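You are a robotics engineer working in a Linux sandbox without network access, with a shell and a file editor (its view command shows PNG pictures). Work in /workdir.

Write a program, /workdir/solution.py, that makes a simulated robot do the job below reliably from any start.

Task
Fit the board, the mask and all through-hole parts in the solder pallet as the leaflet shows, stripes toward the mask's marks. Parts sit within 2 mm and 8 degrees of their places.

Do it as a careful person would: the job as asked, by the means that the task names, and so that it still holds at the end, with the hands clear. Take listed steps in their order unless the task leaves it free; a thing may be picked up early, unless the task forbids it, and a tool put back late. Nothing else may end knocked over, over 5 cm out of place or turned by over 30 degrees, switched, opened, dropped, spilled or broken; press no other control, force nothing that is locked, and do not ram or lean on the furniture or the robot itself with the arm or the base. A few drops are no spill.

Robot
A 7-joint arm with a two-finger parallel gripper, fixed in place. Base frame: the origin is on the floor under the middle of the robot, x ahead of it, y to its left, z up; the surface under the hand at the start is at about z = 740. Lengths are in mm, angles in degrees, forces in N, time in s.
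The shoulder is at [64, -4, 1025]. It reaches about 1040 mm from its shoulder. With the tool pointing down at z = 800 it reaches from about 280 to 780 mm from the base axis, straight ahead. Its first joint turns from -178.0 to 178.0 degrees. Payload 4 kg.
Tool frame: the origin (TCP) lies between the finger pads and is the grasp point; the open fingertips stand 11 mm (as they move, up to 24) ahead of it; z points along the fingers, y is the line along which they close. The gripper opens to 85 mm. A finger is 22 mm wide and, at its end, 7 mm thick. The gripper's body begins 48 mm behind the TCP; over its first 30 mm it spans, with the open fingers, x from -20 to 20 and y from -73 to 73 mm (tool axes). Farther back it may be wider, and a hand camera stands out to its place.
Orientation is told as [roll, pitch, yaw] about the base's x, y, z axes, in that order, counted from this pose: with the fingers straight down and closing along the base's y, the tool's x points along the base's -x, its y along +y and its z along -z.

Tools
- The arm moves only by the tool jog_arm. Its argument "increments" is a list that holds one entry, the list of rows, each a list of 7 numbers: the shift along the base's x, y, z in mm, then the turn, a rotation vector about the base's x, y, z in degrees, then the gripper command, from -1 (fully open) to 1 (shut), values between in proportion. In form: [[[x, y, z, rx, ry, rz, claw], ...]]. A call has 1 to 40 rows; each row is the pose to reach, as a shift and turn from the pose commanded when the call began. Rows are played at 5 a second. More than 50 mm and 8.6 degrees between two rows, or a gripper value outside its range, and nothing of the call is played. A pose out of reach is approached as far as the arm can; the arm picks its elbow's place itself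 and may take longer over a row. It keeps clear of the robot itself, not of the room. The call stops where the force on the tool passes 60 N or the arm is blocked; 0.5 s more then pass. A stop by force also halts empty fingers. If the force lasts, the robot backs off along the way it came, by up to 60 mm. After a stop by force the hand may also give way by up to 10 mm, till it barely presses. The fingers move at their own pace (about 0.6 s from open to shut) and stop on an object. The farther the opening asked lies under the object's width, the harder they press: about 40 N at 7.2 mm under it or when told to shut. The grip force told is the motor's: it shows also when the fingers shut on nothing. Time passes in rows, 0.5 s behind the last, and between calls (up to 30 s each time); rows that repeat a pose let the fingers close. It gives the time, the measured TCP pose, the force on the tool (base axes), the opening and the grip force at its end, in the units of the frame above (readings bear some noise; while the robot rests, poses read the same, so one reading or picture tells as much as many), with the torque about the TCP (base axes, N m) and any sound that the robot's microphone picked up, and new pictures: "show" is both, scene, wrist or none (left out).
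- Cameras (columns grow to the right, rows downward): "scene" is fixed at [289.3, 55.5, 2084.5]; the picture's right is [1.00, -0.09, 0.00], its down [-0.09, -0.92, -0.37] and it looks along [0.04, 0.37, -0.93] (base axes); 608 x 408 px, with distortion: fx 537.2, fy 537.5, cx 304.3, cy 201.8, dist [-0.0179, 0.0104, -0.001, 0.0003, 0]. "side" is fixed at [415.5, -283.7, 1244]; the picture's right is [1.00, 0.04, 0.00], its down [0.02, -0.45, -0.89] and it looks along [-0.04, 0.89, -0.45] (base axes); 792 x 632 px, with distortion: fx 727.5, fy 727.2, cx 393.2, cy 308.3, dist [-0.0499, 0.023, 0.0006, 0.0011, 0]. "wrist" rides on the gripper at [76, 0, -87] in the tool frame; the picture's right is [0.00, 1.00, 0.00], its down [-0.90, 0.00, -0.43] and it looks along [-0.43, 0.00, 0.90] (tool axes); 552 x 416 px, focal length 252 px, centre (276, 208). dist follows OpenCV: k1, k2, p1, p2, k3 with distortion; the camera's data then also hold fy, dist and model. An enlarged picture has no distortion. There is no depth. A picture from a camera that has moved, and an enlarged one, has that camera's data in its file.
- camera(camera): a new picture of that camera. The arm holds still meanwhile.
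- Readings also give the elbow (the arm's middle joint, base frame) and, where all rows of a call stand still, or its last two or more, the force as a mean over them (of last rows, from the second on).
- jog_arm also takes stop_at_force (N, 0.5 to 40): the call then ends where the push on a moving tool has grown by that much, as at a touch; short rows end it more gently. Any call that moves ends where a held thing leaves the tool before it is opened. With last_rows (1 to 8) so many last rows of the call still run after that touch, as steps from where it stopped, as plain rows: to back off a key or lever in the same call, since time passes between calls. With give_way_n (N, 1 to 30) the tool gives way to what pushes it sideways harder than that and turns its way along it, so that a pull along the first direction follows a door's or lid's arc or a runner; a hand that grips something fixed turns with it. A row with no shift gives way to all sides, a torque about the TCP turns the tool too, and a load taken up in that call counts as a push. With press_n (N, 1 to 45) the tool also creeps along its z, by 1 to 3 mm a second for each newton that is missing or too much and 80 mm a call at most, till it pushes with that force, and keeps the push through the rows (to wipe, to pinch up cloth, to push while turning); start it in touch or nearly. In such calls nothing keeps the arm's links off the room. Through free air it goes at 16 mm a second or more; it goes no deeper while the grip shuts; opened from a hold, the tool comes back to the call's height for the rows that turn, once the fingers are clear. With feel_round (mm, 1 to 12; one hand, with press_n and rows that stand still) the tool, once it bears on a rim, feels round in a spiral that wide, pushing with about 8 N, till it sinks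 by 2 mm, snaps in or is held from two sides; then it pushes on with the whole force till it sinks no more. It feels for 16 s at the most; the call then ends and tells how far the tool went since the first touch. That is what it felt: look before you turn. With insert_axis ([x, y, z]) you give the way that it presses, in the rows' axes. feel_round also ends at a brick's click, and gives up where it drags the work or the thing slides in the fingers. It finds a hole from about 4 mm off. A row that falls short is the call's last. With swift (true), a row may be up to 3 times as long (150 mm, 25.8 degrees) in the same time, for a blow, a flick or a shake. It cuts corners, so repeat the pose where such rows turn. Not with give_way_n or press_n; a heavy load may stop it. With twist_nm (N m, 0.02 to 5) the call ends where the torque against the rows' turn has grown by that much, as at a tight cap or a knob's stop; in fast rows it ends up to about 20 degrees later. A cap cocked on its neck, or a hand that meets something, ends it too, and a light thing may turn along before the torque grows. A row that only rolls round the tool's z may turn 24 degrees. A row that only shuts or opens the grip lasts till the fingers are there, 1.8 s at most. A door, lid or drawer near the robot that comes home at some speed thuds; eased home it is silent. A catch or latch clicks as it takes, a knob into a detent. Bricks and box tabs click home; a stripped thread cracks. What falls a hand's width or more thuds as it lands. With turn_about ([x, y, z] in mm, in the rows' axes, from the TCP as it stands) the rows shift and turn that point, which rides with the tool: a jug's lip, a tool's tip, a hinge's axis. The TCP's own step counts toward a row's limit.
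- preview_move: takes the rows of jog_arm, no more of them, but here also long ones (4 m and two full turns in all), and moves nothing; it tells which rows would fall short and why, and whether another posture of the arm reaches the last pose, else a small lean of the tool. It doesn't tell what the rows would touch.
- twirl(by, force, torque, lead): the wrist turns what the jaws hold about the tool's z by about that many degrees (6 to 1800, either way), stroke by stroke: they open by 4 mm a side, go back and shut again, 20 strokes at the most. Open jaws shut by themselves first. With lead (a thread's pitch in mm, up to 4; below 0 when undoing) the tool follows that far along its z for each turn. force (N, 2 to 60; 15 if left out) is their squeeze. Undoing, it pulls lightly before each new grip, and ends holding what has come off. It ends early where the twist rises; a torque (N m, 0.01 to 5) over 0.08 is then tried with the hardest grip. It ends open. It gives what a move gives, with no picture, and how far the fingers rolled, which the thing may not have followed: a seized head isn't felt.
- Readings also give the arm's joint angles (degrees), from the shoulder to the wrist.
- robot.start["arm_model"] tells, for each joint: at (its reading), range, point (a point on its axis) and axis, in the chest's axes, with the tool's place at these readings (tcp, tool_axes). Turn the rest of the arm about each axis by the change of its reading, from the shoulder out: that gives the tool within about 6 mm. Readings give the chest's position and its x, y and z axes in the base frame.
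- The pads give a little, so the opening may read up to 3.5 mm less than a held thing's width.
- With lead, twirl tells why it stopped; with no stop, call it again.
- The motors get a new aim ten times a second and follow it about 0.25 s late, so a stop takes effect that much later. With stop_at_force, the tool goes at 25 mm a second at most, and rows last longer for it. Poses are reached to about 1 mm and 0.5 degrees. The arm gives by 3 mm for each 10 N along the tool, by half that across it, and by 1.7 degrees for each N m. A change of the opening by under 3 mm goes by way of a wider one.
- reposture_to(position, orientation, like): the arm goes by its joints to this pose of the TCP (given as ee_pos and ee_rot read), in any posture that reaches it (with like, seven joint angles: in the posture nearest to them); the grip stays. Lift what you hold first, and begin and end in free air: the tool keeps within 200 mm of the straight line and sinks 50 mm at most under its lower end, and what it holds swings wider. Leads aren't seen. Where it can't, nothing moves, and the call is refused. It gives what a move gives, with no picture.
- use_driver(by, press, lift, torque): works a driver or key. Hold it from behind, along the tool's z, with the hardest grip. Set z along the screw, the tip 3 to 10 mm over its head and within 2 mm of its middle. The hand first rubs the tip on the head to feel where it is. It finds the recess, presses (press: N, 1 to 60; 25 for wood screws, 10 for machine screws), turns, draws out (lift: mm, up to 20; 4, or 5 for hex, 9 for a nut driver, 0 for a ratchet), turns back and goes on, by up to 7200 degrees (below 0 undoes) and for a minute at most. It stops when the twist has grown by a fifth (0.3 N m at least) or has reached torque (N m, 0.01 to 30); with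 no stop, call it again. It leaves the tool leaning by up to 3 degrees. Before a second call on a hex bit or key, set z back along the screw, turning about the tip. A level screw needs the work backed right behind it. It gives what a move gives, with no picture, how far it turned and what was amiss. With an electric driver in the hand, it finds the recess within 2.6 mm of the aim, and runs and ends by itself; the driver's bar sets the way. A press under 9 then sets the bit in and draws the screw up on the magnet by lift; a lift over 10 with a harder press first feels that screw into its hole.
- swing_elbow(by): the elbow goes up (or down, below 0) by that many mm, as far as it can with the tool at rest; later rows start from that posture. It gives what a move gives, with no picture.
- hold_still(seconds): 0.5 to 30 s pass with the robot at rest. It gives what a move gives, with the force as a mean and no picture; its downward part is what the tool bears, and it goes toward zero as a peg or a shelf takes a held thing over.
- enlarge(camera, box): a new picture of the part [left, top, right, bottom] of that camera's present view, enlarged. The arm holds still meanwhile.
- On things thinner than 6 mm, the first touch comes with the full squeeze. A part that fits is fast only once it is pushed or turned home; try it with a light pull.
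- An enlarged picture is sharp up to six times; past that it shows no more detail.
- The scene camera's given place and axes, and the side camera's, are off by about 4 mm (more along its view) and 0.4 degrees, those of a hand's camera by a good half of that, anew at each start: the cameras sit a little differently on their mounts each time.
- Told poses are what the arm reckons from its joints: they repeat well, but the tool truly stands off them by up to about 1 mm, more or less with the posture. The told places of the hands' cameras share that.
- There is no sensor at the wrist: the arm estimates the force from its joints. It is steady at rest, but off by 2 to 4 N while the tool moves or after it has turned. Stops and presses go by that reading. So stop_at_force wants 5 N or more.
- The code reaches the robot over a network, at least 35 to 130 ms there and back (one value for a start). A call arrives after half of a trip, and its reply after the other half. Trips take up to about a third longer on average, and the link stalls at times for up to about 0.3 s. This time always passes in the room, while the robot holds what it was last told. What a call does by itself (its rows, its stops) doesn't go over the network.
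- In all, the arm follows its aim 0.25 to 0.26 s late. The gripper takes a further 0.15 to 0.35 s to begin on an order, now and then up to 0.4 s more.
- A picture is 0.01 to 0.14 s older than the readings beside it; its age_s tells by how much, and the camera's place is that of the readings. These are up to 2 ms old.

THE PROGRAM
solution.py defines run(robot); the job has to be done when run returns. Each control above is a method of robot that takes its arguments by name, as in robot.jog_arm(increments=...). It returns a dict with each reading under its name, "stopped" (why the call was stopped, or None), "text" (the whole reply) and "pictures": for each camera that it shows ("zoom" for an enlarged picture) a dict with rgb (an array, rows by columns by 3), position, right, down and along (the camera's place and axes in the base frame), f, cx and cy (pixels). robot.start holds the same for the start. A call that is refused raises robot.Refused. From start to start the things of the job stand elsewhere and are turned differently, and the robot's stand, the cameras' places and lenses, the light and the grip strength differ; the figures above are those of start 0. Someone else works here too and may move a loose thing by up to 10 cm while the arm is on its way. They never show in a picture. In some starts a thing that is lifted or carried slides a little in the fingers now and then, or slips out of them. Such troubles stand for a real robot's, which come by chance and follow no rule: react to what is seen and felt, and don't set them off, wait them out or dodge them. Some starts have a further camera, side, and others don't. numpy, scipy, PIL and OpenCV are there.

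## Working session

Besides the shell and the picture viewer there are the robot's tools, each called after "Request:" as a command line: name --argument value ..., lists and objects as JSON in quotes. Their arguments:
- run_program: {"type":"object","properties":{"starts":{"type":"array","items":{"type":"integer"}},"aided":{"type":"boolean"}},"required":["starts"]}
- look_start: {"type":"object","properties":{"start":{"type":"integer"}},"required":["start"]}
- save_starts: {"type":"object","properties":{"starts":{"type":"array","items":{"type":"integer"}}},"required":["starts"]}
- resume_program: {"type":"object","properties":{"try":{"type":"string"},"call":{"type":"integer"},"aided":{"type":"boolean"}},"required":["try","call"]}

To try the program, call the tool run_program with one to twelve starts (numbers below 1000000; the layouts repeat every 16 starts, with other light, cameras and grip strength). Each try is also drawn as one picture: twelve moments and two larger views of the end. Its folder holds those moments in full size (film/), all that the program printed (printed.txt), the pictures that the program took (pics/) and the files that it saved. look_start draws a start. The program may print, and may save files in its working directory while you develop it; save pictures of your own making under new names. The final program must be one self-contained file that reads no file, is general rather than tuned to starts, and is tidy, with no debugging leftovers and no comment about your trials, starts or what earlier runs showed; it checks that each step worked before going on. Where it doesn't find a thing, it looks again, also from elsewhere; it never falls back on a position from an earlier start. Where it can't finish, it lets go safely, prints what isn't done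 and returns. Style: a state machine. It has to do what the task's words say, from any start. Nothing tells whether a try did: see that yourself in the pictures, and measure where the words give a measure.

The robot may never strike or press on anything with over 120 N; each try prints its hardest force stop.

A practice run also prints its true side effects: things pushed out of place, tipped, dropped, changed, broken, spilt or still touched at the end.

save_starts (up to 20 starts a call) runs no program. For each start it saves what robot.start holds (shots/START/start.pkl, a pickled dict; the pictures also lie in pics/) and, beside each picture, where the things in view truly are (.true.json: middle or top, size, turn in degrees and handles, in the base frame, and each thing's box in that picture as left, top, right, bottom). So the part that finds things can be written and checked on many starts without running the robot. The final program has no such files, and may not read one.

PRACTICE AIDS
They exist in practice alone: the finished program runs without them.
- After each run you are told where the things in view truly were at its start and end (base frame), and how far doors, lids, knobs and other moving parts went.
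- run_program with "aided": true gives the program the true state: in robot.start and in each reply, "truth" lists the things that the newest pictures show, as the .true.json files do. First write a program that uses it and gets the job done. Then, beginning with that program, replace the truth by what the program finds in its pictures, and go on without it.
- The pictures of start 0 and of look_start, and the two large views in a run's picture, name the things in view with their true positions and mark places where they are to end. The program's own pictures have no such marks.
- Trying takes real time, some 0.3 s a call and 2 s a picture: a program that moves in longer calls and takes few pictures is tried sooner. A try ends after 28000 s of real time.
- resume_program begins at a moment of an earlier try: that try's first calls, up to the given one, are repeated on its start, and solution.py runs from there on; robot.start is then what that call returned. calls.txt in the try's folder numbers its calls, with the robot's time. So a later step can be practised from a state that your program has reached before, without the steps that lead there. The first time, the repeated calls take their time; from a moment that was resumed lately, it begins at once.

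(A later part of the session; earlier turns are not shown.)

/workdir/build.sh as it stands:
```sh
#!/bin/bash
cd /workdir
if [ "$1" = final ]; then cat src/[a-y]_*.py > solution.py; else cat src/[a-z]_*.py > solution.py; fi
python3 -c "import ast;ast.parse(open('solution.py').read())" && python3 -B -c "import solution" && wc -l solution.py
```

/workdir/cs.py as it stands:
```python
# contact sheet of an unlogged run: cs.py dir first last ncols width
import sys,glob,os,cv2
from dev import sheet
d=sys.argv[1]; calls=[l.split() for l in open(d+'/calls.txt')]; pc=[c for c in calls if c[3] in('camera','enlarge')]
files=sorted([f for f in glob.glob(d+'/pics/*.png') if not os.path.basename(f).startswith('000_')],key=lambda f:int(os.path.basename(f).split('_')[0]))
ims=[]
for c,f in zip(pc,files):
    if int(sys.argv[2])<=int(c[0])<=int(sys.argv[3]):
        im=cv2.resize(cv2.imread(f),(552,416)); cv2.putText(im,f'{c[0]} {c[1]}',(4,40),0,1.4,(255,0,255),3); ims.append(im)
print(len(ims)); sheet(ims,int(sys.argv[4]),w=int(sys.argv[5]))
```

```bash
cd /workdir && cat src/g_job.py; cat dev.py | head -70
```

```text
# ---------------------------------------------------------------- the state machine

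ATTEMPTS = 12


class Job:
    """Each state is a method that does one step, checks it and returns the next state."""

    def __init__(self, robot):
        self.robot = robot
        self.arm = Arm(robot)
        self.bench = Bench(self.arm)
        self.steps = [self.bench.board, self.bench.mask, *self.bench.parts]
        self.attempts = Counter()
        self.thing = self.grip = self.berth = self.origin = None
        self.berths, self.jams = [], 0
        self.ready = self.inspected = False

    def run(self):
        state = self.survey
        while state:
            try:
                state = state()
            except Slipped:
                state = self.after_slip
            except (Blocked, self.robot.Refused, ValueError):  # a ValueError: nothing measurable in a picture
                endings = {self.set_down: self.retire, self.retire: self.report}
                state = endings.get(state, self.back_off)

    def may_try(self, what):
        self.attempts[what] += 1
        return self.attempts[what] <= ATTEMPTS

    def height_left(self):
        return self.arm.tool[2, 3] - self.arm.tool_for(self.berth.at)[2, 3]

    def survey(self):
        """Finds the pallet, board, mask and tray roughly."""
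        bench, view = self.bench, self.arm.overview()
        for plate in bench.plates:
            at = bench.spot(plate, view)
            if at is not None:
                bench.note(plate, at)
        if not bench.locate_plate(bench.pallet):
            return self.retire
        bench.fence_off(view)
        return self.calibrate

    def calibrate(self):
        bench = self.bench
        if bench.calibrate():
            self.ready = bench.locate_plate(bench.tray)
            return self.choose if self.ready else self.retire
        return self.calibrate if self.may_try("calibrate") and bench.locate_plate(bench.pallet) else self.retire

    def choose(self):
        """Takes up the leaflet's first step that isn't done."""
        undone = [thing for thing in self.steps if not thing.fitted]
        self.thing = next((t for t in undone if self.attempts[t] < ATTEMPTS or not t.is_part), None)
        if self.thing is None:
            return self.retire if self.inspected else self.inspect
        if self.attempts[self.thing] >= ATTEMPTS:
            return self.retire
        return self.approach if self.thing.in_tray else self.locate

    def locate(self):
        """Looks for the thing where it was last known to be."""
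        bench, thing = self.bench, self.thing
        self.arm.withdraw()
        if thing.in_tray:
            bench.locate_plate(bench.tray)
        found = bench.identify(thing, thing.middle) if thing.is_part else bench.locate_plate(thing)
        return self.assess if found else self.search

    def search(self):
        if self.bench.search(self.thing):
            return self.assess
        self.attempts[self.thing] += ATTEMPTS // 2
        return self.choose

    def assess(self):
        """Sees whether the thing that was found is in its place already; in doubt it measures the pallet anew."""
        bench, thing = self.bench, self.thing
        thing.in_tray = False
        if not bench.is_seated(thing, thing.at) and farthest_shift(thing.shape, thing.at, bench.seat_of(thing)) < 12:
            bench.track_pallet(bench.view_of(bench.pallet.at))
        thing.fitted = bench.is_seated(thing, thing.at)
        return self.choose if thing.fitted else self.approach

    def approach(self):
        """Plans the grip and brings the open hand over the thing."""
        arm, bench, thing = self.arm, self.bench, self.thing
        if not self.may_try(thing):
            return self.choose
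        self.berths = list(bench.berths(thing))
        for number, berth in enumerate(self.berths[1:], 1):
            berth.detour += 0.3 * self.attempts[thing, number]
        self.grip, self.berth, _ = choose_grip(thing.shape, thing.at, self.berths, bench.besides(thing), bench.fence)
        if self.grip is None:
            self.attempts[thing] += 2
            return self.locate
        arm.opening, planned = self.grip.opening, thing.at
        arm.travel(arm.hover(thing.at @ self.grip.tool))
        if not bench.confirm(thing):
            return self.locate
        return self.grasp if apart(planned, thing.at)[1] < 15 else self.approach

    def grasp(self):
        arm, thing, grip = self.arm, self.thing, self.grip
        if not arm.lower(thing.at @ grip.tool) or not self.bench.confirm(thing):
            return self.locate
        distance, angle = apart(arm.tool, thing.at @ grip.tool)
        if angle > 15:
            return self.locate
        if distance > 1.5 or angle > 2:
            arm.lower(thing.at @ grip.tool)
        arm.set_fingers(0)
        if abs(arm.width - grip.width) > 4:
            arm.set_fingers(grip.opening)
            return self.locate
        arm.hold(thing.shape, squared(thing.at, thing.shape, arm.tool))
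        self.origin, self.inspected, self.jams = Berth(None, thing.at, 0, 1), False, 0
        thing.at, thing.in_tray = None, False
        return self.carry

    def carry(self):
        """Takes the thing over its berth; a plate stays to one side, so that the pallet shows."""
        arm, goal = self.arm, self.berth.at
        if not self.thing.is_part:
            ahead = unit(arm.tool_for(goal)[:3, 0] * (1, 1, 0))
            outward = goal[:3, 1] * np.sign(goal[:3, 1] @ (goal[:3, 3] - SHOULDER))
            goal = pose(-65 * ahead - 85 * (outward - ahead * (ahead @ outward))) @ goal
        arm.slide(raised(arm.aim, 8), 4)
        arm.travel(arm.cleared(arm.tool_for(goal)))
        return self.align

    def align(self):
        """Measures how the thing sits in the fingers and where its berth is."""
        arm, bench, thing = self.arm, self.bench, self.thing
        view, aimed, plate = arm.look(), self.berth.at, self.berth.plate
        arm.hold(thing.shape, bench.in_hand(thing, view, self.jams > 0))
        view.screens = arm.screens()
        track = bench.track_tray if plate is bench.tray else bench.track_pallet
        if plate and not track(view) and not bench.locate_plate(plate):
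            return self.put_back
        self.berth = choose_berth(arm.held, round(arm.width), self.berth, self.berths, bench.besides(), bench.fence)
        return self.carry if apart(aimed, self.berth.at)[0] > 8 and self.may_try(thing) else self.insert

    def insert(self):
        arm, seated = self.arm, self.arm.tool_for(self.berth.at)
        arm.travel(arm.cleared(seated))
        if arm.lower(raised(seated, 15)):
            arm.lower(raised(seated, -2), 2, 18)
        return self.release if self.height_left() < 2.1 else self.coax

    def coax(self):
        """Feels for the holes. If that fails it lifts and looks again, and at last lets go to grip anew.

        A plate is looked at before it is felt in: if it only slid in the fingers, it would drag the pallet.
        """
        may_feel = (self.thing.is_part or self.jams > 0) and self.berth.plate is not None
        if may_feel and self.height_left() < MASK_TOP + 2:
            self.arm.feel_in()
        self.jams += 1
        tolerated = (2.3, 2.3, 6, MASK_TOP + PIN + 6)[min(self.jams, 4) - 1]
        if self.height_left() < tolerated:
            return self.release
        return self.carry if self.jams < 5 else self.put_back

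    def put_back(self):
        """Makes for the place where the thing was picked up."""
        if self.berth is self.origin:
            return self.set_down
        self.berth, self.berths, self.jams = self.origin, [self.origin], 1
        self.attempts[self.thing] += 2
        return self.carry

    def release(self):
        arm, thing = self.arm, self.thing
        width = round(arm.width)
        thing.at = self.berth.at
        self.attempts[thing, self.berths.index(self.berth)] += 1
        _, tool = letting_go(arm.tool, width, self.bench.besides(thing))
        arm.slide(arm.tool)
        arm.opening, arm.load = width + LET_GO, None
        arm.play([arm.aim] * 2 + [tool] * 2)
        arm.slide(arm.cleared(raised(tool, 20)), 8)
        if self.jams:
            arm.settle()
        if self.berth is self.origin or self.jams > 2:
            return self.review
        return self.locate if self.berth.detour else self.verify

    def review(self):
        """Finds the pallet anew, with nothing in the hand to hide it."""
        self.arm.withdraw()
        if not self.bench.locate_plate(self.bench.pallet):
            self.attempts[self.thing] += 2
        return self.locate

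    def verify(self):
        arm, bench, thing = self.arm, self.bench, self.thing
        if thing.is_part:
            thing.fitted = bench.track_pallet(arm.look()) and bench.sits(thing, [arm.look(thing.middle)])
        else:
            arm.opening = OPEN
            view = bench.view_of(bench.pallet.at)
            if bench.track_pallet(view):
                at, share = fit([view], thing.shape, bench.seat_of(thing), LOOSE, COARSE, bench.besides(thing))
                thing.fitted = share > MATCH and bench.is_seated(thing, at)
        thing.at = bench.seat_of(thing)
        return self.choose

    def after_slip(self):
        arm = self.arm
        self.thing.at = levelled(arm.tool @ arm.held, BENCH_HEIGHT)
        arm.load, arm.opening = None, self.grip.opening
        arm.slide(raised(arm.aim, 20), 8)
        return self.locate

    def back_off(self):
        """Draws the arm back after a move that failed, and takes up the step again."""
        if not self.may_try("move"):
            return self.set_down
        self.arm.unwind()
        if self.arm.load:
            return self.carry
        self.attempts[self.thing] += 2
        return self.choose if self.ready else self.survey

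    def inspect(self):
        """Looks over all the parts from both sides; those that don't sit right are taken up again."""
        arm, bench, views = self.arm, self.bench, []
        arm.withdraw()
        for sideways in (-15, 15):
            arm.travel(arm.vantage(bench.pallet.middle, 250, 0, 15, sideways))
            bench.track_pallet(arm.look())
            views.append(arm.look(bench.pallet.middle, 2))
        for part in bench.parts:
            part.fitted = part.fitted and bench.sits(part, views)
            if self.attempts["inspect"] < 2:
                self.attempts[part] //= 2
        self.attempts["inspect"] += 1
        self.inspected = True
        return self.choose

    def set_down(self):
        """Lowers what the hand holds until it touches, and lets go."""
        arm = self.arm
        if arm.load:
            arm.lower(raised(arm.tool, BENCH_HEIGHT - 2 - arm.lowest(arm.tool)), 3, 10)
            arm.set_fingers(arm.width + LET_GO)
        return self.retire

    def retire(self):
        self.arm.withdraw()
        self.arm.park(50)
        return self.report

    def report(self):
        undone = [thing.name for thing in self.steps if not thing.fitted]
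        print("Not fitted: " + ", ".join(undone) if undone else "All is fitted.")


def run(robot):
    Job(robot).run()
import glob,pickle,json,sys,time
exec(''.join(open(f).read() for f in sorted(glob.glob('/workdir/src/[a-y]_*.py'))))
np.set_printoptions(suppress=True,linewidth=200,precision=2)
def L(n,d='runs/004_start0'): return pickle.load(open(f'{d}/{n}.pkl','rb'))
HE0=pose([1.75,-1.24,3.61],[.35,.05,0])
def toolof(p): 
    m=np.eye(4); m[:3,:3]=Rotation.from_euler('xyz',p['ee_rot'],degrees=True).as_matrix(); m[:3,3]=p['ee_pos']; return m@DOWN
def V(n,d='runs/004_start0',he=HE0):
    p=L(n,d); v=View(p,camera_pose(p)@he,[(hand_shape(p['width']),toolof(p))]); v.tool=toolof(p); return v
def draw(v,items,others=(),k=2,label=''):
    im=cv2.resize(np.clip(np.exp(v.tone)-30,0,255).astype(np.uint8)[:,:,::-1],None,fx=k,fy=k,interpolation=cv2.INTER_CUBIC)
    for shape,at in items:
        P,n,w=v.contour(shape,at,others)
        if not len(P): continue
        px=v.project(apply(at,P)); sc=v.scale(at[:3,3]); o,s=v.nearest_edges(px,n,.7*sc)
        for q,oo,ss in zip(px,o,s): cv2.circle(im,tuple((((q+.5)*k-.5)*8).astype(int).tolist()),9,(0,255,0) if ss>0 and abs(oo)<.4*sc else (0,0,255),-1,cv2.LINE_AA,3)
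    cv2.putText(im,label,(3,14),0,.5,(255,0,255),1)
    return im
def sheet(ims,nc,out='v/a.png',w=None):
    h0,w0=ims[0].shape[:2]; w=w or w0; ims=[cv2.resize(i,(w,h0*w//w0),interpolation=cv2.INTER_AREA) for i in ims]
    while len(ims)%nc: ims.append(ims[0]*0)
    cv2.imwrite(out,np.vstack([np.hstack(ims[i:i+nc]) for i in range(0,len(ims),nc)]))
def S(m): return f'{m[:3,3]} {Rotation.from_matrix(m[:3,:3]).as_euler("xyz",degrees=True)}'

import os,re
from PIL import Image
class Run:
    def __init__(s,d):
        a=str(d).split('.'); s.d=glob.glob(f'/workdir/runs/{int(a[0]):03d}_start'+(a[1] if a[1:] else '*'))[0]; s.rec=pickle.load(open(s.d+'/rec.pkl','rb')); s.log=open(s.d+'/log.txt').read().split('\n')
        s.he=np.eye(4); files=sorted([f for f in glob.glob(s.d+'/pics/*.png') if not os.path.basename(f).startswith('000_')],key=lambda f:int(os.path.basename(f).split('_')[0])); calls=[n for n,(k,kw,r) in enumerate(s.rec) if n and not isinstance(r,str) and r['pictures']]; assert len(files)==len(calls),(len(files),len(calls)); s.files=dict(zip(calls,files))
        for l in s.log:
            if 'mount_error' in l: last=s.pose(l)
            if 'calibrate = True' in l: s.he=s.he@last
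    @staticmethod
    def pose(l,k=0):
        g=re.findall(r'\[([^\]]*)\]',l); m=np.eye(4); m[:3,3]=[float(x) for x in g[2*k].split()]; m[:3,:3]=Rotation.from_euler('xyz',[float(x) for x in g[2*k+1].split()],degrees=True).as_matrix(); return m
    def reply(s,n):
        r=s.rec[n][2]
        if isinstance(r,str): return r
        r=dict(r); r['pictures']={c:dict(p,rgb=np.array(Image.open(s.files[n] if n else f'{s.d}/pics/000_{c}.png').convert('RGB'))) for c,p in r['pictures'].items()}; return r
    def view(s,n,he=None):
        p=next(iter(s.reply(n)['pictures'].values())); last=next(r for k,kw,r in s.rec[n::-1] if 'ee_pos' in r)
        if s.rec[n][1].get('camera')=='scene': return View(p,camera_pose(p))
        v=View(p,camera_pose(p)@(s.he if he is None else he),[(hand_shape(round(last['width']+1)),toolof(last))]); v.tool=toolof(last); return v
    def fits(s,n):
        out=[]
        for l in s.log:
            m=re.match(r'\s*(\d+)\s+fit (.*?) = ',l)
            if m and int(m[1])==n: out.append(({**PARTS,**PLATES}[m[2]],s.pose(l)))
        return out
```

```bash
cd /workdir && cat src/c_vision.py
```

```text
# ---------------------------------------------------------------- pictures


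def toned(rgb):
    """Colours on a scale where brightness and colour cast come down to an offset."""
    return np.log(np.asarray(rgb, np.float32) + 30)


def vivid(tones):
    """Tones in which the hue counts for more than the brightness."""
    return tones - 0.65 * tones.mean(-1, keepdims=True)


def camera_pose(picture):
    m = np.eye(4)
    axes = np.array([picture[k] for k in ("right", "down", "along")], float).T
    m[:3, :3] = Rotation.from_matrix(axes).as_matrix()
    m[:3, 3] = picture["position"]
    return m


def lookup(image, pixels):
    flat = pixels.reshape(-1, 2).astype(np.float32)
    grid = np.pad(flat, ((0, -len(flat) % 512), (0, 0))).reshape(-1, 512, 2)
    values = cv2.remap(image, grid, None, cv2.INTER_LINEAR, borderMode=cv2.BORDER_REPLICATE)
    return values.reshape(grid.size // 2, -1)[:len(flat)].reshape(pixels.shape[:-1] + (-1,))


class View:
    """A picture with its camera's pose and the things, as (shape, pose), that may hide others."""

    def __init__(self, picture, camera, screens=()):
        self.camera, self.screens = camera, list(screens)
        self.eye = camera[:3, 3]
        self.focal = np.array([picture["f"], picture.get("fy", picture["f"])], float)
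        self.centre = np.array([picture["cx"], picture["cy"]]) - 0.5
        smooth = cv2.GaussianBlur(np.asarray(picture["rgb"], np.float32), (0, 0), 0.8)
        self.tone = toned(smooth)
        self.limits = np.array(self.tone.shape[1::-1])
        self.slopes = [cv2.Scharr(smooth, -1, *order, scale=1 / 32) for order in ((1, 0), (0, 1))]
        self.faint = max(0.6, 2.5 * float(np.median(norm(self.slopes[0][::3, ::3]))))

    def of_load(self):
        """The same view with only the hand as a screen."""
        view = copy(self)
        view.screens = self.screens[:1]
        return view

    def project(self, points):
        seen = (points - self.eye) @ self.camera[:3, :3]
        return self.centre + self.focal * seen[..., :2] / np.maximum(seen[..., 2:], 1)

    def scale(self, point):
        """Pixels per mm at this point."""
        return self.focal[0] / max((point - self.eye) @ self.camera[:3, 2], 20)

    def shows(self, points, others=()):
        pixels = self.project(points)
        shown = ((pixels > 2) & (pixels < self.limits - 3)).all(-1)
        for shape, at in [*self.screens, *others]:
            back = inverse(at)
            shown[shown] = ~shape.hides(apply(back, points[shown]), apply(back, self.eye), 0.4)
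        return shown

    def colours(self, points):
        return lookup(self.tone, self.project(points))

    def outline(self, shape, at):
        """The edge points that a shape turns to the camera, in its own frame; their picture normals and weights."""
        edges = shape.edges
        points, tangents, outward, (half, radius, crease) = edges[:, :3], edges[:, 3:6], edges[:, 6:9], edges[:, 9:].T
        eye = apply(inverse(at), self.eye)
        ray = unit(eye - points)
        side = np.cross(tangents, ray)
        angle = np.arccos(np.clip(dot(ray, outward) / np.maximum(norm(side), 1e-6), -1, 1))
        rim = abs(angle - np.pi / 2) < half
        weights = np.where(rim, 1, np.where(angle + half < np.radians(80), crease, 0)) * (norm(side) > 0.25)
        side = unit(side) * np.sign(dot(side, outward))[:, None]
        points = points + radius[:, None] * np.where(rim[:, None], side, outward)
        keep = np.flatnonzero(weights > 0)
        keep = keep[~shape.hides(points[keep], eye, -0.7)]
        points, tangents = points[keep], tangents[keep]
        run = unit(self.project(apply(at, points + 0.1 * tangents)) - self.project(apply(at, points)))
        return points, run[:, ::-1] * (-1, 1), weights[keep]

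    def contour(self, shape, at, others=()):
        """The part of the outline that nothing hides."""
        points, normals, weights = self.outline(shape, at)
        shown = self.shows(apply(at, points), others)
        return points[shown], normals[shown], weights[shown]

    def contrast(self, pixels, normals):
        """How fast the colour changes across and along edges that have these normals."""
        gx, gy = (lookup(slope, pixels) for slope in self.slopes)
        nx, ny = normals[..., :1].astype(np.float32), normals[..., 1:].astype(np.float32)
        return norm(gx * nx + gy * ny), norm(gy * nx - gx * ny)

    def nearest_edges(self, pixels, normals, reach):
        """The offset to the likeliest edge along each normal, and how well that edge shows."""
        steps = spread(max(reach, 2.5), 0.5)
        across, along = self.contrast(pixels[:, None] + steps[:, None] * normals[:, None], normals[:, None])
        before, here, after = across[:, :-2], across[:, 1:-1], across[:, 2:]
        peak = (here >= before) & (here > after) & (here > 2 * along[:, 1:-1]) & (here > self.faint)
        merit = peak * np.sqrt(here) * np.exp(-1.5 * (steps[1:-1] / steps[-1]) ** 2)
        rows, best = np.arange(len(pixels)), merit.argmax(1) + 1
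        a, b, c = (across[rows, np.clip(best + k, 0, len(steps) - 1)] for k in (-2, 0, 2))
        fine = np.clip(0.5 * (a - c) / np.minimum(a - 2 * b + c, -1e-6), -0.5, 0.5)
        return steps[best] + fine, (merit.max(1) > 0) * b / (b + 1.5 * self.faint)

    def surface(self, shape, at, others=()):
        """The colours seen at the shape's visible spots, and those expected there."""
        points, normals = shape.spots[:, :3], shape.spots[:, 3:6]
        eye = apply(inverse(at), self.eye)
        keep = np.flatnonzero(dot(unit(eye - points), normals) > 0.3)
        keep = keep[~shape.hides(points[keep], eye, -0.7)]
        keep = keep[self.shows(apply(at, points[keep]), others)]
        if not len(keep):
            return np.zeros((2, 0, 3))
        return self.colours(apply(at, points[keep])), toned(shape.spots[keep, 6:])

    def likeness(self, shape, at, others=()):
        """How well the colours seen on the shape agree with its own, up to 1."""
        seen, expected = self.surface(shape, at, others)
        return (1 / (1 + (norm(vivid(seen - expected)) / 0.45) ** 4)).sum() / (len(seen) + 1)


def match_plate(view, shape, plan, around, half, yaws, pixel):
    """Searches a square of the bench for a flat thing with this plan; gives its pose and the match, up to 1."""
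    template = vivid(toned(top_view(shape, plan, pixel)))
    rows, columns = template.shape[:2]
    xs = spread(half + columns // 2 * pixel, pixel)
    ys = spread(half + rows // 2 * pixel, pixel)
    radius = np.hypot(xs[-1], ys[-1])
    span = spread(radius, pixel / 2)
    ground = lattice(span, span, [shape.size[2]]) + around
    plan = vivid(view.colours(ground)).reshape(len(span), len(span), 3)
    coarse = ground.reshape(len(span), len(span), 3)[::4, ::4]
    shown = view.shows(coarse.reshape(-1, 3)).reshape(coarse.shape[:2])
    if not shown.any():
        return pose(around), 0
    shown = np.kron(shown, np.ones((4, 4), bool))[:len(span), :len(span)]
    plan[~shown] = plan[shown].mean(0)
    plan = cv2.GaussianBlur(plan, (0, 0), 0.8)
    cells = lattice(ys, xs, [0])[:, [1, 0, 2]]
    best = pose(around), -1
    for yaw in yaws:
        where = (apply(pose(turn=yaw * Z), cells)[:, 1::-1] - span[0]) / (pixel / 2)
        image = lookup(plan, where).reshape(len(ys), len(xs), 3)
        _, score, _, (u, v) = cv2.minMaxLoc(cv2.matchTemplate(image, template, cv2.TM_CCOEFF_NORMED))
        if score > best[1]:
            best = pose(around, yaw * Z) @ pose((xs[u + columns // 2], ys[v + rows // 2], 0)), score
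    return best


def fit(views, shape, guess, freedom, reaches, others=(), axes=None, prior=None):
    """Draws a shape's edges onto those in the views; gives its pose and the share that matches.

    freedom holds the likely errors of the prior (the guess, if none is given): three shifts of
    the shape's middle and three turns, along the given axes or those of the base.
    """
    axes = np.eye(3) if axes is None else axes[:3, :3]
    prior = guess if prior is None else prior
    stiffness = np.kron(np.eye(2), axes.T) / np.array(freedom, float)[:, None]
    stiffness = stiffness.T @ stiffness
    at, share = guess, 0
    for reach in reaches:
        middle = apply(at, shape.middle)
        jacobians, offsets, weights, expected, slacks = [], [], [], [], []
        for view in views:
            points, normals, weight = view.contour(shape, at, others)
            if len(points) < 8:
                continue
            points, scale = apply(at, points), view.scale(middle)
            pixels = view.project(points)
            offset, strength = view.nearest_edges(pixels, normals, reach * scale)
            pull = np.stack([dot(view.project(points + 0.01 * e) - pixels, normals) for e in (X, Y, Z)], 1) / 0.01
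            jacobians.append(np.hstack([pull, np.radians(np.cross(points - middle, pull))]) / scale)
            offsets.append(offset / scale)
            weights.append(weight * strength)
            expected.append(weight)
            slacks.append(np.full(len(points), 0.28 + 0.7 / scale))
        if not jacobians:
            return at, 0
        jacobian, offset, weight, expected, slack = map(np.concatenate, (jacobians, offsets, weights, expected, slacks))
        strain = np.r_[middle - apply(prior, shape.middle), turn_of(at @ inverse(prior))]
        step = np.zeros(6)
        for tolerance in np.array([1, 0.7, 0.5, 0.35, 0.3, 0.3]) * reach:
            misfit = (offset - jacobian @ step) / np.maximum(tolerance, 0.6 * slack)
            trust = weight / (1 + misfit ** 2) ** 2 / (1.25 * slack) ** 2
            step = np.linalg.solve((jacobian.T * trust) @ jacobian + stiffness,
                                   (jacobian.T * trust) @ offset - stiffness @ strain)
        at = pose(step[:3]) @ turned(at, step[3:], middle)
        share = expected[(weight > 0) & (abs(offset - jacobian @ step) < slack)].sum() / expected.sum()
    return at, share


def is_pinned(view, shape, at, others):
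    """Whether edges match both along a plate's x and along its y; one kind alone leaves its place open."""
    points, normals, weights = view.contour(shape, at, others)
    if not len(points):
        return False
    pixels = view.project(apply(at, points))
    offsets, strengths = view.nearest_edges(pixels, normals, 0)
    matched = shape.step * weights * (strengths > 0) * (abs(offsets) < 1.2)
    across = abs(dot(unit(view.project(apply(at, points + X)) - pixels), normals)) > 0.3
    return min(matched @ across, matched @ ~across) > 25


def best_poses(views, shape, poses, shifts, others, count):
    """Tries each pose at each shift and gives those whose edges show best."""
    ranked = []
    for at in poses:
        score, expected = np.zeros(len(shifts)), 10
        for view in views:
            points, normals, weights = view.contour(shape, at, others)
            some = slice(None, None, len(points) // 120 + 1)
            if len(points):
                pixels = view.project(apply(at, points[some]) + shifts[:, None])
                across, along = view.contrast(pixels, normals[some])
                score += np.maximum(across - 1.5 * along, 0) / (across + 3 * view.faint) @ weights[some]
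                expected += weights[some].sum()
        ranked.append((score.max() / expected, pose(shifts[score.argmax()]) @ at))
    return [at for _, at in sorted(ranked, key=lambda entry: -entry[0])[:count]]


def can_turned(view, shape, at, others=()):
    """A capacitor's pose, turned about its axis to the stripe on its rim and the cross on its lid."""
    top, angles = shape.size[2] * Z, np.arange(360)
    rim = apply(at, top + (shape.lid + 1) * heading(angles))
    shown = view.shows(rim, others)
    if shown.mean() < 0.7 or unit(view.eye - apply(at, top)) @ at[:3, 2] < 0.2:
        return None
    light = view.colours(rim)[:, 1]
    light = np.where(shown, light - np.median(light[shown]), 0)
    lit = (abs(wrapped(angles[:, None] - angles)) <= 32) @ np.minimum(light, 0.6 * light.max()) / 65
    if lit.max() < 0.12:
        return None
    turns = angles[lit.argmax()] - 180 + spread(15, 0.5)
    arms = heading(turns[:, None, None] + 90 * np.arange(4)[:, None]) * np.linspace(2, 0.65 * shape.lid, 8)[:, None]
    cross = view.colours(apply(at, top + arms)).mean((1, 2, 3))
    dark = np.maximum((cross.min() + cross.max()) / 2 - cross, 1e-6)
    return at @ pose(turn=np.average(turns, weights=dark) * Z)


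def stripe_turned(view, shape, at, others=()):
    """A part's pose, turned to where its stripe shows; None if the stripe doesn't show."""
    if shape.round:
        return can_turned(view, shape, at, others)
    if shape.stripe is None:
        return at
    points, colour = shape.stripe
    flipped = at @ pose(turn=180 * Z)
    shown = view.shows(apply(at, points), others) & view.shows(apply(flipped, points), others)
    if not shown.any() or unit(view.eye - apply(at, points[0])) @ at[:3, 2] < 0.2:
        return None
    seen = (view.colours(apply(at, points[shown])) - view.colours(apply(flipped, points[shown]))).mean(0)
    expected = toned(colour) - toned(shape.colour)
    match = seen @ expected / (expected @ expected)
    return at if match > 0.1 else flipped if match < -0.1 else None


def mount_error(sights, shape, guess):
    """The wrist camera's error on its mount, from fits, as (view, pose), of one level thing.

    Also gives the thing's pose and by how much the worst view disagrees.
    """
    marks = []
    for view, at in sights:
        points, normals, _ = view.contour(shape, at)
        marks.append((view, points[::4], normals[::4], view.project(apply(at, points[::4]))))

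    def unpacked(x):
        return pose(x[:3], x[3:6]), guess @ pose(x[6:9], x[9] * Z), x[10:].reshape(-1, 3)

    def errors(x):
        error, at, play = unpacked(x)
        out = [x[:6] / (3, 3, 6, 0.4, 0.4, 0.4), x[8:9], play.ravel() / 0.3]
        for (view, points, normals, pixels), shift in zip(marks, play):
            seen = view.camera @ inverse(view.camera @ error) @ pose(shift) @ at
            out.append(dot(view.project(apply(seen, points)) - pixels, normals))
        return np.concatenate(out)

    error, at, play = unpacked(least_squares(errors, np.zeros(10 + 3 * len(marks)), method="lm").x)
    return error, at, norm(play).max()


# ---------------------------------------------------------------- looking for a thing that has fallen


def local_mean(image, weight, width):
    """The weighted mean of an image around each pixel, over about that many pixels."""
    weight = weight[..., None].astype(np.float32)
    sums = cv2.resize(np.dstack([image * weight, weight]), None, fx=0.25, fy=0.25, interpolation=cv2.INTER_AREA)
    sums = cv2.GaussianBlur(sums, (0, 0), width / 4) + 0.01 * sums.mean((0, 1))
    return cv2.resize(sums[..., :3] / np.maximum(sums[..., 3:], 1e-9), image.shape[1::-1])


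def disc(radius):
    return cv2.getStructuringElement(cv2.MORPH_ELLIPSE, (2 * max(round(radius), 1) + 1,) * 2)


def novelty(view, shape, around, others):
    """For every other pixel: how much it differs from the bare bench or plate that should be there
    (from -0.5 to 0.5), and whether the shape could show there at all.
    """
    scale, seen = view.scale(around) / 2, vivid(view.tone[::2, ::2])
    size = norm(shape.size) * scale
    pixels = 2 * np.dstack(np.meshgrid(*map(np.arange, seen.shape[1::-1])))
    rays = np.dstack([(pixels - view.centre) / view.focal, np.ones(seen.shape[:2])]) @ view.camera[:3, :3].T

    def plane(height):
        return view.eye + rays * (height + 0.6 - view.eye[2]) / np.minimum(rays[..., 2:], -0.05)

    surfaces = [(BENCH, view.shows(plane(BENCH_HEIGHT), others))]
    for plate, at in others:
        if plate in PLATES.values():
            points = plane(at[2, 3] + plate.size[2])
            x, y, _ = np.moveaxis(apply(inverse(at), points), -1, 0)
            bare = (colour_from_above(x, y, plate.plan) == plate.colour).all(-1)
            surfaces.append((plate.colour, bare & view.shows(points, others)))
    strange = np.zeros(seen.shape[:2], np.float32)
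    for colour, where in surfaces:
        where = cv2.erode(where.astype(np.uint8), disc(1.5 * scale)) > 0
        like = where & (norm(seen - vivid(toned(colour))) < 0.5)
        if like.sum() > 30:
            usual = np.median(seen[like], 0)
            for limit in (0.18, 0.13, 0.1):
                usual = local_mean(seen, where & (norm(seen - usual) < limit), 0.6 * size)
            strange[where] = 0.5 - 1 / (1 + (norm(seen - usual)[where] / 0.16) ** 4)
    usable = view.shows(plane(BENCH_HEIGHT), [other for other in others if other[0] in PARTS.values()])
    blobs = cv2.morphologyEx((strange > 0).astype(np.uint8), cv2.MORPH_OPEN, disc(3 * scale))
    _, labels, stats, _ = cv2.connectedComponentsWithStats(blobs)
    return strange * ((labels == 0) | (norm(stats[:, 2:4]) < 2.5 * size)[labels]), usable


class Clues:
    """Coarse maps of what speaks for a shape in a view (above 0) or against it (below 0):
    one for each direction that an edge may have, and one for each of the shape's colours.
    """
    DIRECTIONS, REACH = 12, 20

    def __init__(self, view, shape, around, others):
        self.view, self.shape, size = view, shape, norm(shape.size)
        self.cell = size / 32 * view.scale(around)
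        self.spots = np.random.default_rng(0).permutation(shape.spots)[:300]
        colours, self.kinds = np.unique(self.spots[:, 6:], axis=0, return_inverse=True)
        strange, usable = map(self.coarse, novelty(view, shape, around, others))
        maps = []
        for x, y, _ in heading(np.arange(self.DIRECTIONS) * 180 / self.DIRECTIONS):
            across, along = (norm(view.slopes[0] * a + view.slopes[1] * b) for a, b in ((x, y), (-y, x)))
            edge = np.maximum(across - along, 0) / (across + 3 * view.faint)
            maps.append(self.coarse(cv2.dilate(edge, disc(0.8 * self.cell))) - 0.35)
        for colour in vivid(toned(colours)):
            own = 1 / (1 + (norm(vivid(view.tone) - colour) / 0.4) ** 4) - 0.5
            maps.append(0.6 * strange + 0.4 * self.coarse(own))
        maps = usable * np.array(maps)
        self.haze = cv2.GaussianBlur(maps[self.DIRECTIONS + norm(colours - shape.colour).argmin()], (0, 0), 4)
        padded = np.pad(maps, [(0, 0)] + [(self.REACH, self.REACH)] * 2)
        self.windows = np.lib.stride_tricks.sliding_window_view(padded, (2 * self.REACH + 1,) * 2, (1, 2))

    def coarse(self, image):
        cells = (self.view.limits / self.cell).round().astype(int).tolist()
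        return cv2.resize(image.astype(np.float32), cells, interpolation=cv2.INTER_AREA)

    def cells(self, points):
        limits = np.array(self.haze.shape[::-1])
        return np.clip((self.view.project(points) + 0.5) / self.view.limits * limits - 0.5, 0, limits - 1)

    def near(self, points):
        """How much speaks for the shape around these points, whichever way it lies."""
        return lookup(self.haze, self.cells(points))[..., 0] * self.view.shows(points)

    def tally(self, points, kinds, weights):
        u, v = self.cells(points).round().astype(int).T
        return np.tensordot(weights.astype(np.float32), self.windows[kinds, v, u], 1)

    def by_colours(self, at):
        """What the colours say for the pose, and for it shifted across the picture by up to REACH cells."""
        eye = apply(inverse(at), self.view.eye)
        area = dot(self.spots[:, 3:6], unit(eye - self.spots[:, :3])) * 8 / len(self.spots)
        seen = (area > 0) & ~self.shape.hides(self.spots[:, :3], eye, -1.5)
        return self.tally(apply(at, self.spots[seen, :3]), self.DIRECTIONS + self.kinds[seen], area[seen])

    def by_edges(self, at):
        """The same for the edges."""
        points, normals, weights = self.view.outline(self.shape, at)
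        kinds = (bearing(normals.T) / 180 * self.DIRECTIONS).round().astype(int) % self.DIRECTIONS
        return self.tally(apply(at, points), kinds, weights * self.shape.step / (2.8 * norm(self.shape.size)))


def attitudes(shape):
    """The ways a thing may be turned, and how many degrees these lie apart; a plate stays face up."""
    step, steepest = (6, 12) if shape in PLATES.values() else (18, 180)
    turns = []
    for tilt in range(0, steepest + 1, step):
        count = 4 if shape.round else 4 * round(90 * np.sin(np.radians(tilt)) / step)
        for yaw, spin in product(range(0, 360, step * 2 // 3), np.linspace(0, 360, max(count, 1), False)):
            turns.append(pose(turn=yaw * Z) @ pose(turn=tilt * X) @ pose(turn=spin * Z))
    return turns, step


def voted_poses(clues, shape, place, turns, count, gap):
    """The turns, at least gap degrees apart, that agree best with the clues, each at its best place near this one."""
    size = norm(shape.size)
    shifts = lattice(*[spread(0.6 * size, size / 30)] * 3)
    heights, lowest = place[2] + shifts[:, 2], BENCH_HEIGHT + min(shape.size) / 2
    shifts = shifts[(norm(shifts) < 0.6 * size) & (heights > lowest) & (heights < CLEAR + 8)]
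    offsets = [(clue.cells(place + shifts) - clue.cells(place)).round().astype(int).T for clue in clues]
    offsets = np.clip(np.array(offsets) + Clues.REACH, 0, 2 * Clues.REACH)
    found, distinct = [], []
    for turn in turns:
        at = pose(place) @ turn @ pose(-shape.middle)
        votes = sum((clue.by_colours(at) + clue.by_edges(at))[v, u] for clue, (u, v) in zip(clues, offsets))
        found.append((votes.max(), pose(shifts[votes.argmax()]) @ at))
    for _, at in sorted(found, key=lambda entry: -entry[0]):
        if len(distinct) < count and all(apart(at, other)[1] > gap for other in distinct):
            distinct.append(at)
    return distinct


def likely_poses(clues, shape, place):
    """A few poses near a place that agree with the clues: first the place is refined, then the turn."""
    turns, step = attitudes(shape)
    for first in range(3):
        place = apply(voted_poses(clues, shape, place, turns[first::11], 1, 0)[0], shape.middle)
    nudges = lattice(*[spread(step / 3, step / 3)] * 3)
    finer = [pose(turn=nudge) @ pose(turn=turn_of(at))
             for at in voted_poses(clues, shape, place, turns, 24, 0.8 * step) for nudge in nudges]
    return voted_poses(clues, shape, place, finer, 14, 0.6 * step)


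def edges_explained(views, shape, at, share, others):
    """A merit that grows with the length of the edges that match and falls with that of the rest."""
    shown = np.mean([view.contour(shape, at, others)[2].sum() for view in views])
    return (share - 0.4) * shown * shape.step / (2.8 * norm(shape.size))


def find_pose(views, shape, place, others, guesses):
    """The pose of a thing that lies anyhow near a place, the share of its edges that match, and a merit."""
    clues = [Clues(view, shape, place, others) for view in views]
    solid = [other for other in others if other[0] is not PLATES["mask"]]
    reaches = np.geomspace(norm(shape.size) / 25 + 1.3, 0.7, 8)

    def tried(start):
        at, share = fit(views, shape, start, (4, 4, 4, 10, 10, 10), reaches, others)
        if clearance(apply(at, [shape.middle]), others) < -3.5:  # one of the others, which looks alike
            return at, 0, -1
        sunk = -min(clearance(apply(at, shape.skin(8)), ()), clearance(apply(at, shape.spots[:, :3]), solid))
        support = np.mean([clue.by_colours(at)[Clues.REACH, Clues.REACH] for clue in clues])
        return at, share, edges_explained(views, shape, at, share, others) + support - 0.1 * max(sunk - 1.5, 0)

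    def best(starts):
        return max(map(tried, starts), key=lambda result: result[2])

    at = best([*guesses, *likely_poses(clues, shape, place)])[0]
    overs = [pose(turn=angle * X) for angle in ((0,) if shape in PLATES.values() else (0, 180))]
    spins = [pose(turn=spin * Z) for spin in range(0, 360, 45 if shape.round else 180)]
    return best(at @ pose(shape.middle) @ over @ spin @ pose(-shape.middle) for over in overs for spin in spins)
```

```bash
cd /workdir && cat src/z_dev.py | head -125; python3 - <<'E'
import glob
for d in sorted(glob.glob('runs/032_*')):
    c=[l.split() for l in open(d+'/calls.txt')]
    s=''.join({'jog_arm':'j','camera':'C','enlarge':'e'}.get(x[3],x[3][0].upper()) for x in c)
    print(d[-5:],s.replace('jejejjjCeejjjjjjCee',' P '))
E
```

```text
# ---- development wrapper (not part of the final program)
import warnings; warnings.simplefilter("ignore")
import pickle as _pk, time as _tm, traceback as _tb
np.set_printoptions(suppress=True, precision=2, linewidth=200)
_G = dict(n=0, t=0, log=None, rec=[], job=None, fits=[])
def _S(m): return 'None' if m is None else f'{m[:3,3]} {Rotation.from_matrix(m[:3,:3]).as_euler("xyz",degrees=True)}'
def _log(*a): print(f"{_G['n']:3d}", *a, file=_G['log'], flush=True)
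def _name(shape): return next((k for k, v in {**PARTS, **PLATES}.items() if v is shape), '?')
def _fmt(r):
    if isinstance(r, np.ndarray) and r.shape == (4, 4): return _S(r)
    if isinstance(r, (tuple, list)): return '(' + ', '.join(_fmt(x) for x in r[:4]) + ')'
    if isinstance(r, float): return f'{r:.2f}'
    if isinstance(r, Grip): return f'Grip {_S(r.tool @ DOWN)} {r.width} {r.opening}'
    if isinstance(r, Berth): return f'Berth {r.detour:.2f} {_S(r.at)}'
    if isinstance(r, Shape): return _name(r)
    if isinstance(r, Thing): return r.name
    if callable(r): return r.__name__
    return str(r)[:80]
class _Robot:
    def __init__(s, r): s._r = r; s.start = r.start; s.Refused = r.Refused; s._keep('start', {}, r.start)
    def _keep(s, k, kw, r):
        d = dict(r); d['pictures'] = {c: {a: b for a, b in p.items() if a != 'rgb'} for c, p in (r.get('pictures') or {}).items()}; _G['rec'].append((k, kw, d))
    def __getattr__(s, k):
        def f(**kw):
            _G['n'] += 1
            try: r = getattr(s._r, k)(**kw)
            except s.Refused as e:
                _G['rec'].append((k, kw, str(e))); _log('  REFUSED', k, e); print('REFUSED', _G['n'], e); raise
            s._keep(k, kw, r)
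            if 'ee_pos' in r:
                _G['t'] = r['t']; rows = kw.get('increments', [[[0]*7]])[0]
                _log('     ', k[:3], len(rows), np.round(rows[-1], 1), kw.get('stop_at_force', ''), '->', r['ee_pos'], r['ee_rot'], 'F', r['force'], 'w', r['width'], 'j', *[round(r['joint angles'][i]) for i in (2, 4, 5, 6)], 't', r['t'], r['stopped'] or '', r.get('sound') or '')
                extra = {a: b for a, b in r.items() if a not in s.start and not a.startswith(('joints allow', 'mean force'))}
                if r['stopped'] or extra: _log('  !!', r['stopped'], extra)
            return r
        return f
def _wrap(owner, name, indent='    '):
    g = owner if isinstance(owner, dict) else None
    f = g[name] if g else getattr(owner, name)
    def w(*a, **k):
        t0 = _tm.process_time(); r = f(*a, **k)
        extra = ''
        if name == 'fit': extra = 'd ' + _S(inverse(a[2]) @ r[0]); _G.get('keep') and _G['fits'].append((_G['n'], a[0], a[1], r[0], r[1], a[5] if len(a) > 5 else ()))
        if name == 'in_hand' and r is not None:
            T = a[0].arm.tool; c = a[1].shape.handle[0]; e = T @ a[0].arm.held; extra = f'slid {(apply(r, c) - apply(e, c)) @ T[:3, :3]} {turn_of(r @ inverse(e)) @ T[:3, :3]}'
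        _log(indent, name, *[_fmt(x) for x in a if isinstance(x, (Shape, Thing))], '=', _fmt(r), extra, f'{_tm.process_time() - t0:.1f}s' if _tm.process_time() - t0 > .5 else '')
        return r
    w.__name__ = name
    if g: g[name] = w
    else: setattr(owner, name, w)
def _state(name):
    f = getattr(Job, name)
    def w(self):
        _G['job'] = self
        _log('==', name.upper(), self.thing and f'{self.steps.index(self.thing)} {self.thing.name}', 't', _G['t'])
        _G.setdefault('trail', []).append((name, self.thing and self.steps.index(self.thing), _G['n']))
        if name in _HOOKS: _HOOKS[name](self)
        if name == 'insert' and self.steps.index(self.thing) in _PUT_BACK: _PUT_BACK.remove(self.steps.index(self.thing)); return self.put_back
        if name == 'verify' and self.steps.index(self.thing) in _REGRIP:
            _REGRIP.remove(self.steps.index(self.thing)); f(self); _log('  REGRIP', self.thing.fitted); self.thing.fitted = False; return self.approach
        if name == 'choose' and _UPTO and self.steps[_UPTO].fitted: return self.retire
        return f(self)
    w.__name__ = name
    setattr(Job, name, w)
_REGRIP = []
_UPTO = 0
_DROP = 0
_PUT_BACK = []
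def _drop(job):
    g = _G.setdefault('rng', np.random.default_rng(int(job.robot.start['pictures']['wrist']['rgb'].sum()) + _SEED))
    seen = _G.setdefault('dropped', set())
    if job.thing in seen: return
    seen.add(job.thing); u, part = g.uniform(), g.uniform(0, 0.9)
    if u > _DROP: return
    arm = job.arm; arm.slide(raised(arm.aim, 8), 4)
    poses = arm.route(arm.cleared(job.tool_for(job.berth.at)), False)[:38]
    k = int(part * (len(poses) - 3)); claw = 1 - 2 * (job.grip.width + 10) / OPEN
    rows = [np.r_[(p - arm.aim)[:3, 3], turn_of(p @ inverse(arm.aim)), 1 if i < k else claw].tolist() for i, p in enumerate(poses[:k + 4])]
    arm.read(job.robot.jog_arm(increments=[rows])); arm.aim = arm.tool; arm.free_moves = 0
    _log('  DROPPED', k, len(poses))
    raise Slipped
_SEED = 2
_SHAKE = 0
def _shake(which):
    def hook(job):
        g = _G.setdefault('rng', np.random.default_rng(int(job.robot.start['pictures']['wrist']['rgb'].sum()) + _SEED))
        seen = _G.setdefault('shaken', set()); b = job.bench
        if (job.thing, which) in seen or job.thing.is_part and g.uniform() > _SHAKE: return seen.add((job.thing, which))
        seen.add((job.thing, which))
        p = b.pallet if which == 'carry' else b.tray if job.thing.is_part else job.thing
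        d, a = heading(g.uniform(0, 360)) * g.uniform(20, 100), g.uniform(-20, 20)
        if d @ unit(p.at[:3, 3] * (1, 1, 0)) > 10 and p is not b.tray: d = -d
        b.note(p, pose(d) @ p.at @ pose(turn=a * Z)); _log('  SHAKEN', p.name, d, a); _G['trail'].append(('S' + p.name, job.steps.index(job.thing), 0))
    return hook
_HOOKS = {'carry': _drop} if _DROP else {'carry': _shake('carry'), 'approach': _shake('approach')} if _SHAKE else {}
for _n in ('fit', 'find_pose', 'choose_berth', 'match_plate', 'mount_error', 'choose_grip', 'stripe_turned'): _wrap(globals(), _n)
_slid = Bench.slid
def _slid2(self, p, v, at):
    r = _slid(self, p, v, at)
    if r is not at: _log('  SLID', p.name, _S(at), _S(r)); print('SLID', _G['n'], p.name, (r - at)[:2, 3])
    return r
Bench.slid = _slid2
for _n in 'locate_plate calibrate track_pallet confirm in_hand sits search identify track_tray'.split():
    if hasattr(Bench, _n): _wrap(Bench, _n, '  ')
_wrap(Job, 'height_left', '  ')
for _n in 'survey calibrate choose locate search approach grasp carry align insert coax release verify after_slip inspect assess retire report back_off set_down put_back review'.split():
    if hasattr(Job, _n): _state(_n)
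_run = run
def run(robot, log='log.txt'):
    _G['log'] = open(log, 'w'); t0 = _tm.time()
    try: _run(_Robot(robot))
    except Exception:
        print(_tb.format_exc()[-900:]); _log(_tb.format_exc())
    if log == 'log.txt': _pk.dump(_G['rec'], open('rec.pkl', 'wb'))
    by = {}
    for n, i, c in _G['trail']:
        if n != 'choose': by.setdefault(i, []).append(n)
    for i, v in by.items():
        if i is not None and ' '.join(x for x in v if x != 'plan').replace('locate approach', 'approach', int(i < 2)) != 'approach grasp carry align insert release verify': print(i, ' '.join(x[:5] for x in v).replace('appro grasp carry align inser', 'MOVE').replace('appro grasp carry after', 'DROP').replace('locat asses', 'loc').replace('relea verif', 'ok')[:(90 if _DROP else 400)])
    print('calls', _G['n'], 't', _G['t'], 'real', round(_tm.time() - t0), 'cpu', round(_tm.process_time()))
60000 ejjCjCjjCjCjCjCejCjjCjCjCjjjjCejjjjjjjCejCjCjCjjjjCejjjjjjjCe P  P  P  P jejejjjCeejjjjjjjCee P jejejjjjCeejjjjjjCeejejejjjjCeejjjjjjCeejejejjjjCeejjjjjjCeej P  P  P j P  P  P jCeejCeejj
60101 ejjCjCjjCjCjCjCjjCjjCjCjCjjjCejjjjjjjCejCjCjCjjjjCejjjjjjjCe P  P  P  P jejejjjjCeejjjjjjjCeejejejjjjCeejjjjjjCeejejejjjjCeejjjjjjCeejejejjjjCeejjjjjjCeejejejjjjCeejjjjjjCeejjejejjjSjCeejjjjjjCee P jejejjjjCeejjjjjjCeejjejejjjjCeejjjjjjCeejejejjjjCeejjjjjjCeejejejjjjCeejjjjjjCeejCeejCeejj
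60202 ejjCjCjjCjCjCjCjCjjCjCjCjjjCejjjjjjjCejCjCjCjjjjCejjjjjjjCejejejjjjCeejjjjjjCeejejejjjjjejejejejCjSjCjCjCjejejeje P jjejejejejejSjejejejejejjjjCeejjjjjjCee P  P  P  P jejejjjjCeejjjjjjCeejejejjjjCeejjjjjjCeejejejjjjCeejjjjjjCeej P  P jejejjjjCeejjjjjjCeejjejejjjjCeejjjjjjjCeejejejjjjCeejjjjjjCeejejejjjjCeejjjjjjCeejCeejCeejj
60303 ejjCjCjjCjCjCjCjCjjCjCjCjjjjCejjjjjjjCejCjCjCjjjjCejjjjjjjCejejejjjjCeejjjjjjCee P  P  P jejejjjCeejjjjjjjCeejjjjjjjCeejejejjjCeejjjjjjjCeejejejjjjCeejjjjjjCeejejejjjjCeejjjjjjCeejejejjjjCeejjjjjjCee P j P jejejjjjCeejjjjjjCeejjejejjjjCeejjjjjjCeejejejjjjCeejjjjjjCeejejejjjjCeejjjjjjCeejCeejCeejj
60404 ejjCjCjjCjCjCjCjCjCjCjCjjjCejjjjjjjCejCjCjCjjjjCejjjjjjjCe P  P  P  P  P jejejjjjjejejejSjejCjSjCjCjCjejejejejejejjjjCejjjjjjjjejejejejejejjjjCeejjjjjjjjCeejjjjjjjjjCeejjejejjjjCeejjjjjjCeejejejjjjCeejjjjjjCeejejejjjjCeejjjjjjjCeej P  P  P j P  P  P jCeejCeejj
60505 ejjCjCjjCjCjCjCjCjCjCjCjjjjCejjjjjjjCejCjCjCjjjjCejjjjjjjCe P  P  P  P  P  P jejejjjjCeejjjjjjCeejejejjjjCeejjjjjjCeejejejjjjCeejjjjjjCeej P  P j P  P  P  P jCeejCeejj
60606 ejjCjCjjCjCjCjCjCjjCjCjCjjjjCejjjjjjjCejCjCjCjjjjCejjjjjCejjjjjjjCe P  P  P  P jejejjjCeejjjjjjjCee P jejejjjjCeejjjjjjCeejejejjjjCeejjjjjjCeejejejjjjCeejjjjjjCee P  P  P  P  P  P jCeejCeejj
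60707 ejjCjCjjCjCjCjCjCjjCjCjCjjjjCejjjjjjjCejCjCjCjjjjCejjjjjjjCe P  P  P  P  P  P jejejjjjCeejjjjjjCeejejejjjjCeejjjjjjCeejejejjjjCeejjjjjjCeej P  P  P j P  P  P jCeejCeejj
60808 ejjCjCjjCjCjCjCjCjjCjCjCjjjjCejjjjjjjjCejCjCjCjjjjCejjjjjjCejjjjjjCejjjjjjjCejejejjjjCeejjjjjjCee P  P  P  P  P jejejjjjCeejjjjjjCeejejejjjjCeejjjjjjCeejejejjjjCeejjjjjjCee P j P  P j P  P  P jCeejCeejejejejejejejejejejejejejejSjejejejejejejejejejejejCejejjejejjjCeejjjjjjjCeejejejejejCjSjCjCjCjejejejejejejejejejSjejejejCejejejjjCeejjjjjjjCeejjjjjjCeejCeejCeejejejejejejSjejejejj
60909 ejjCjCjjCjCjCjCjCjCjCjCjjjCejjjjjjjCejCjCjCjjjCejjjjjjjCe P  P  P  P  P  P jejejjjjCeejjjjjjCeejejejjjjCeejjjjjjCeejejejjjjCeejjjjjjCee P  P  P  P  P  P jCeejCeejejejejejj
61010 ejSjjCjCjjCjCjCjCjCjjCjCjCjCjCjCjjjjCejjjjjjCejjjjjjjjCejCjCjCjjjjCejjjjjjjCe P  P  P  P  P  P jejejjjjCeejjjjjjCeejejejjjjCeejjjjjjCeejejejjjjCeejjjjjjCee P j P  P j P  P  P jCeejCeejj
61111 ejjCjCjjCjCjCjCjCjCjCjCjjjCejjjjjjjCejCjCjCjjjCejjjjjCejjjjjjjCe P  P  P jjjjjjCee P  P  P jejejjjjCeejjjjjjCeejejejjjjCeejjjjjjCeejejejjjjCeejjjjjjCee P  P  P  P  P  P jCeejCeejejejejejj
```

```bash
cd /workdir && python3 cs.py runs/032_start60202 78 175 10 200; cp v/a.png v/e1.png; python3 cs.py runs/032_start60404 145 245 10 200; cp v/a.png v/e2.png; ./build.sh dev
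```

```text
42
33
2131 solution.py
```

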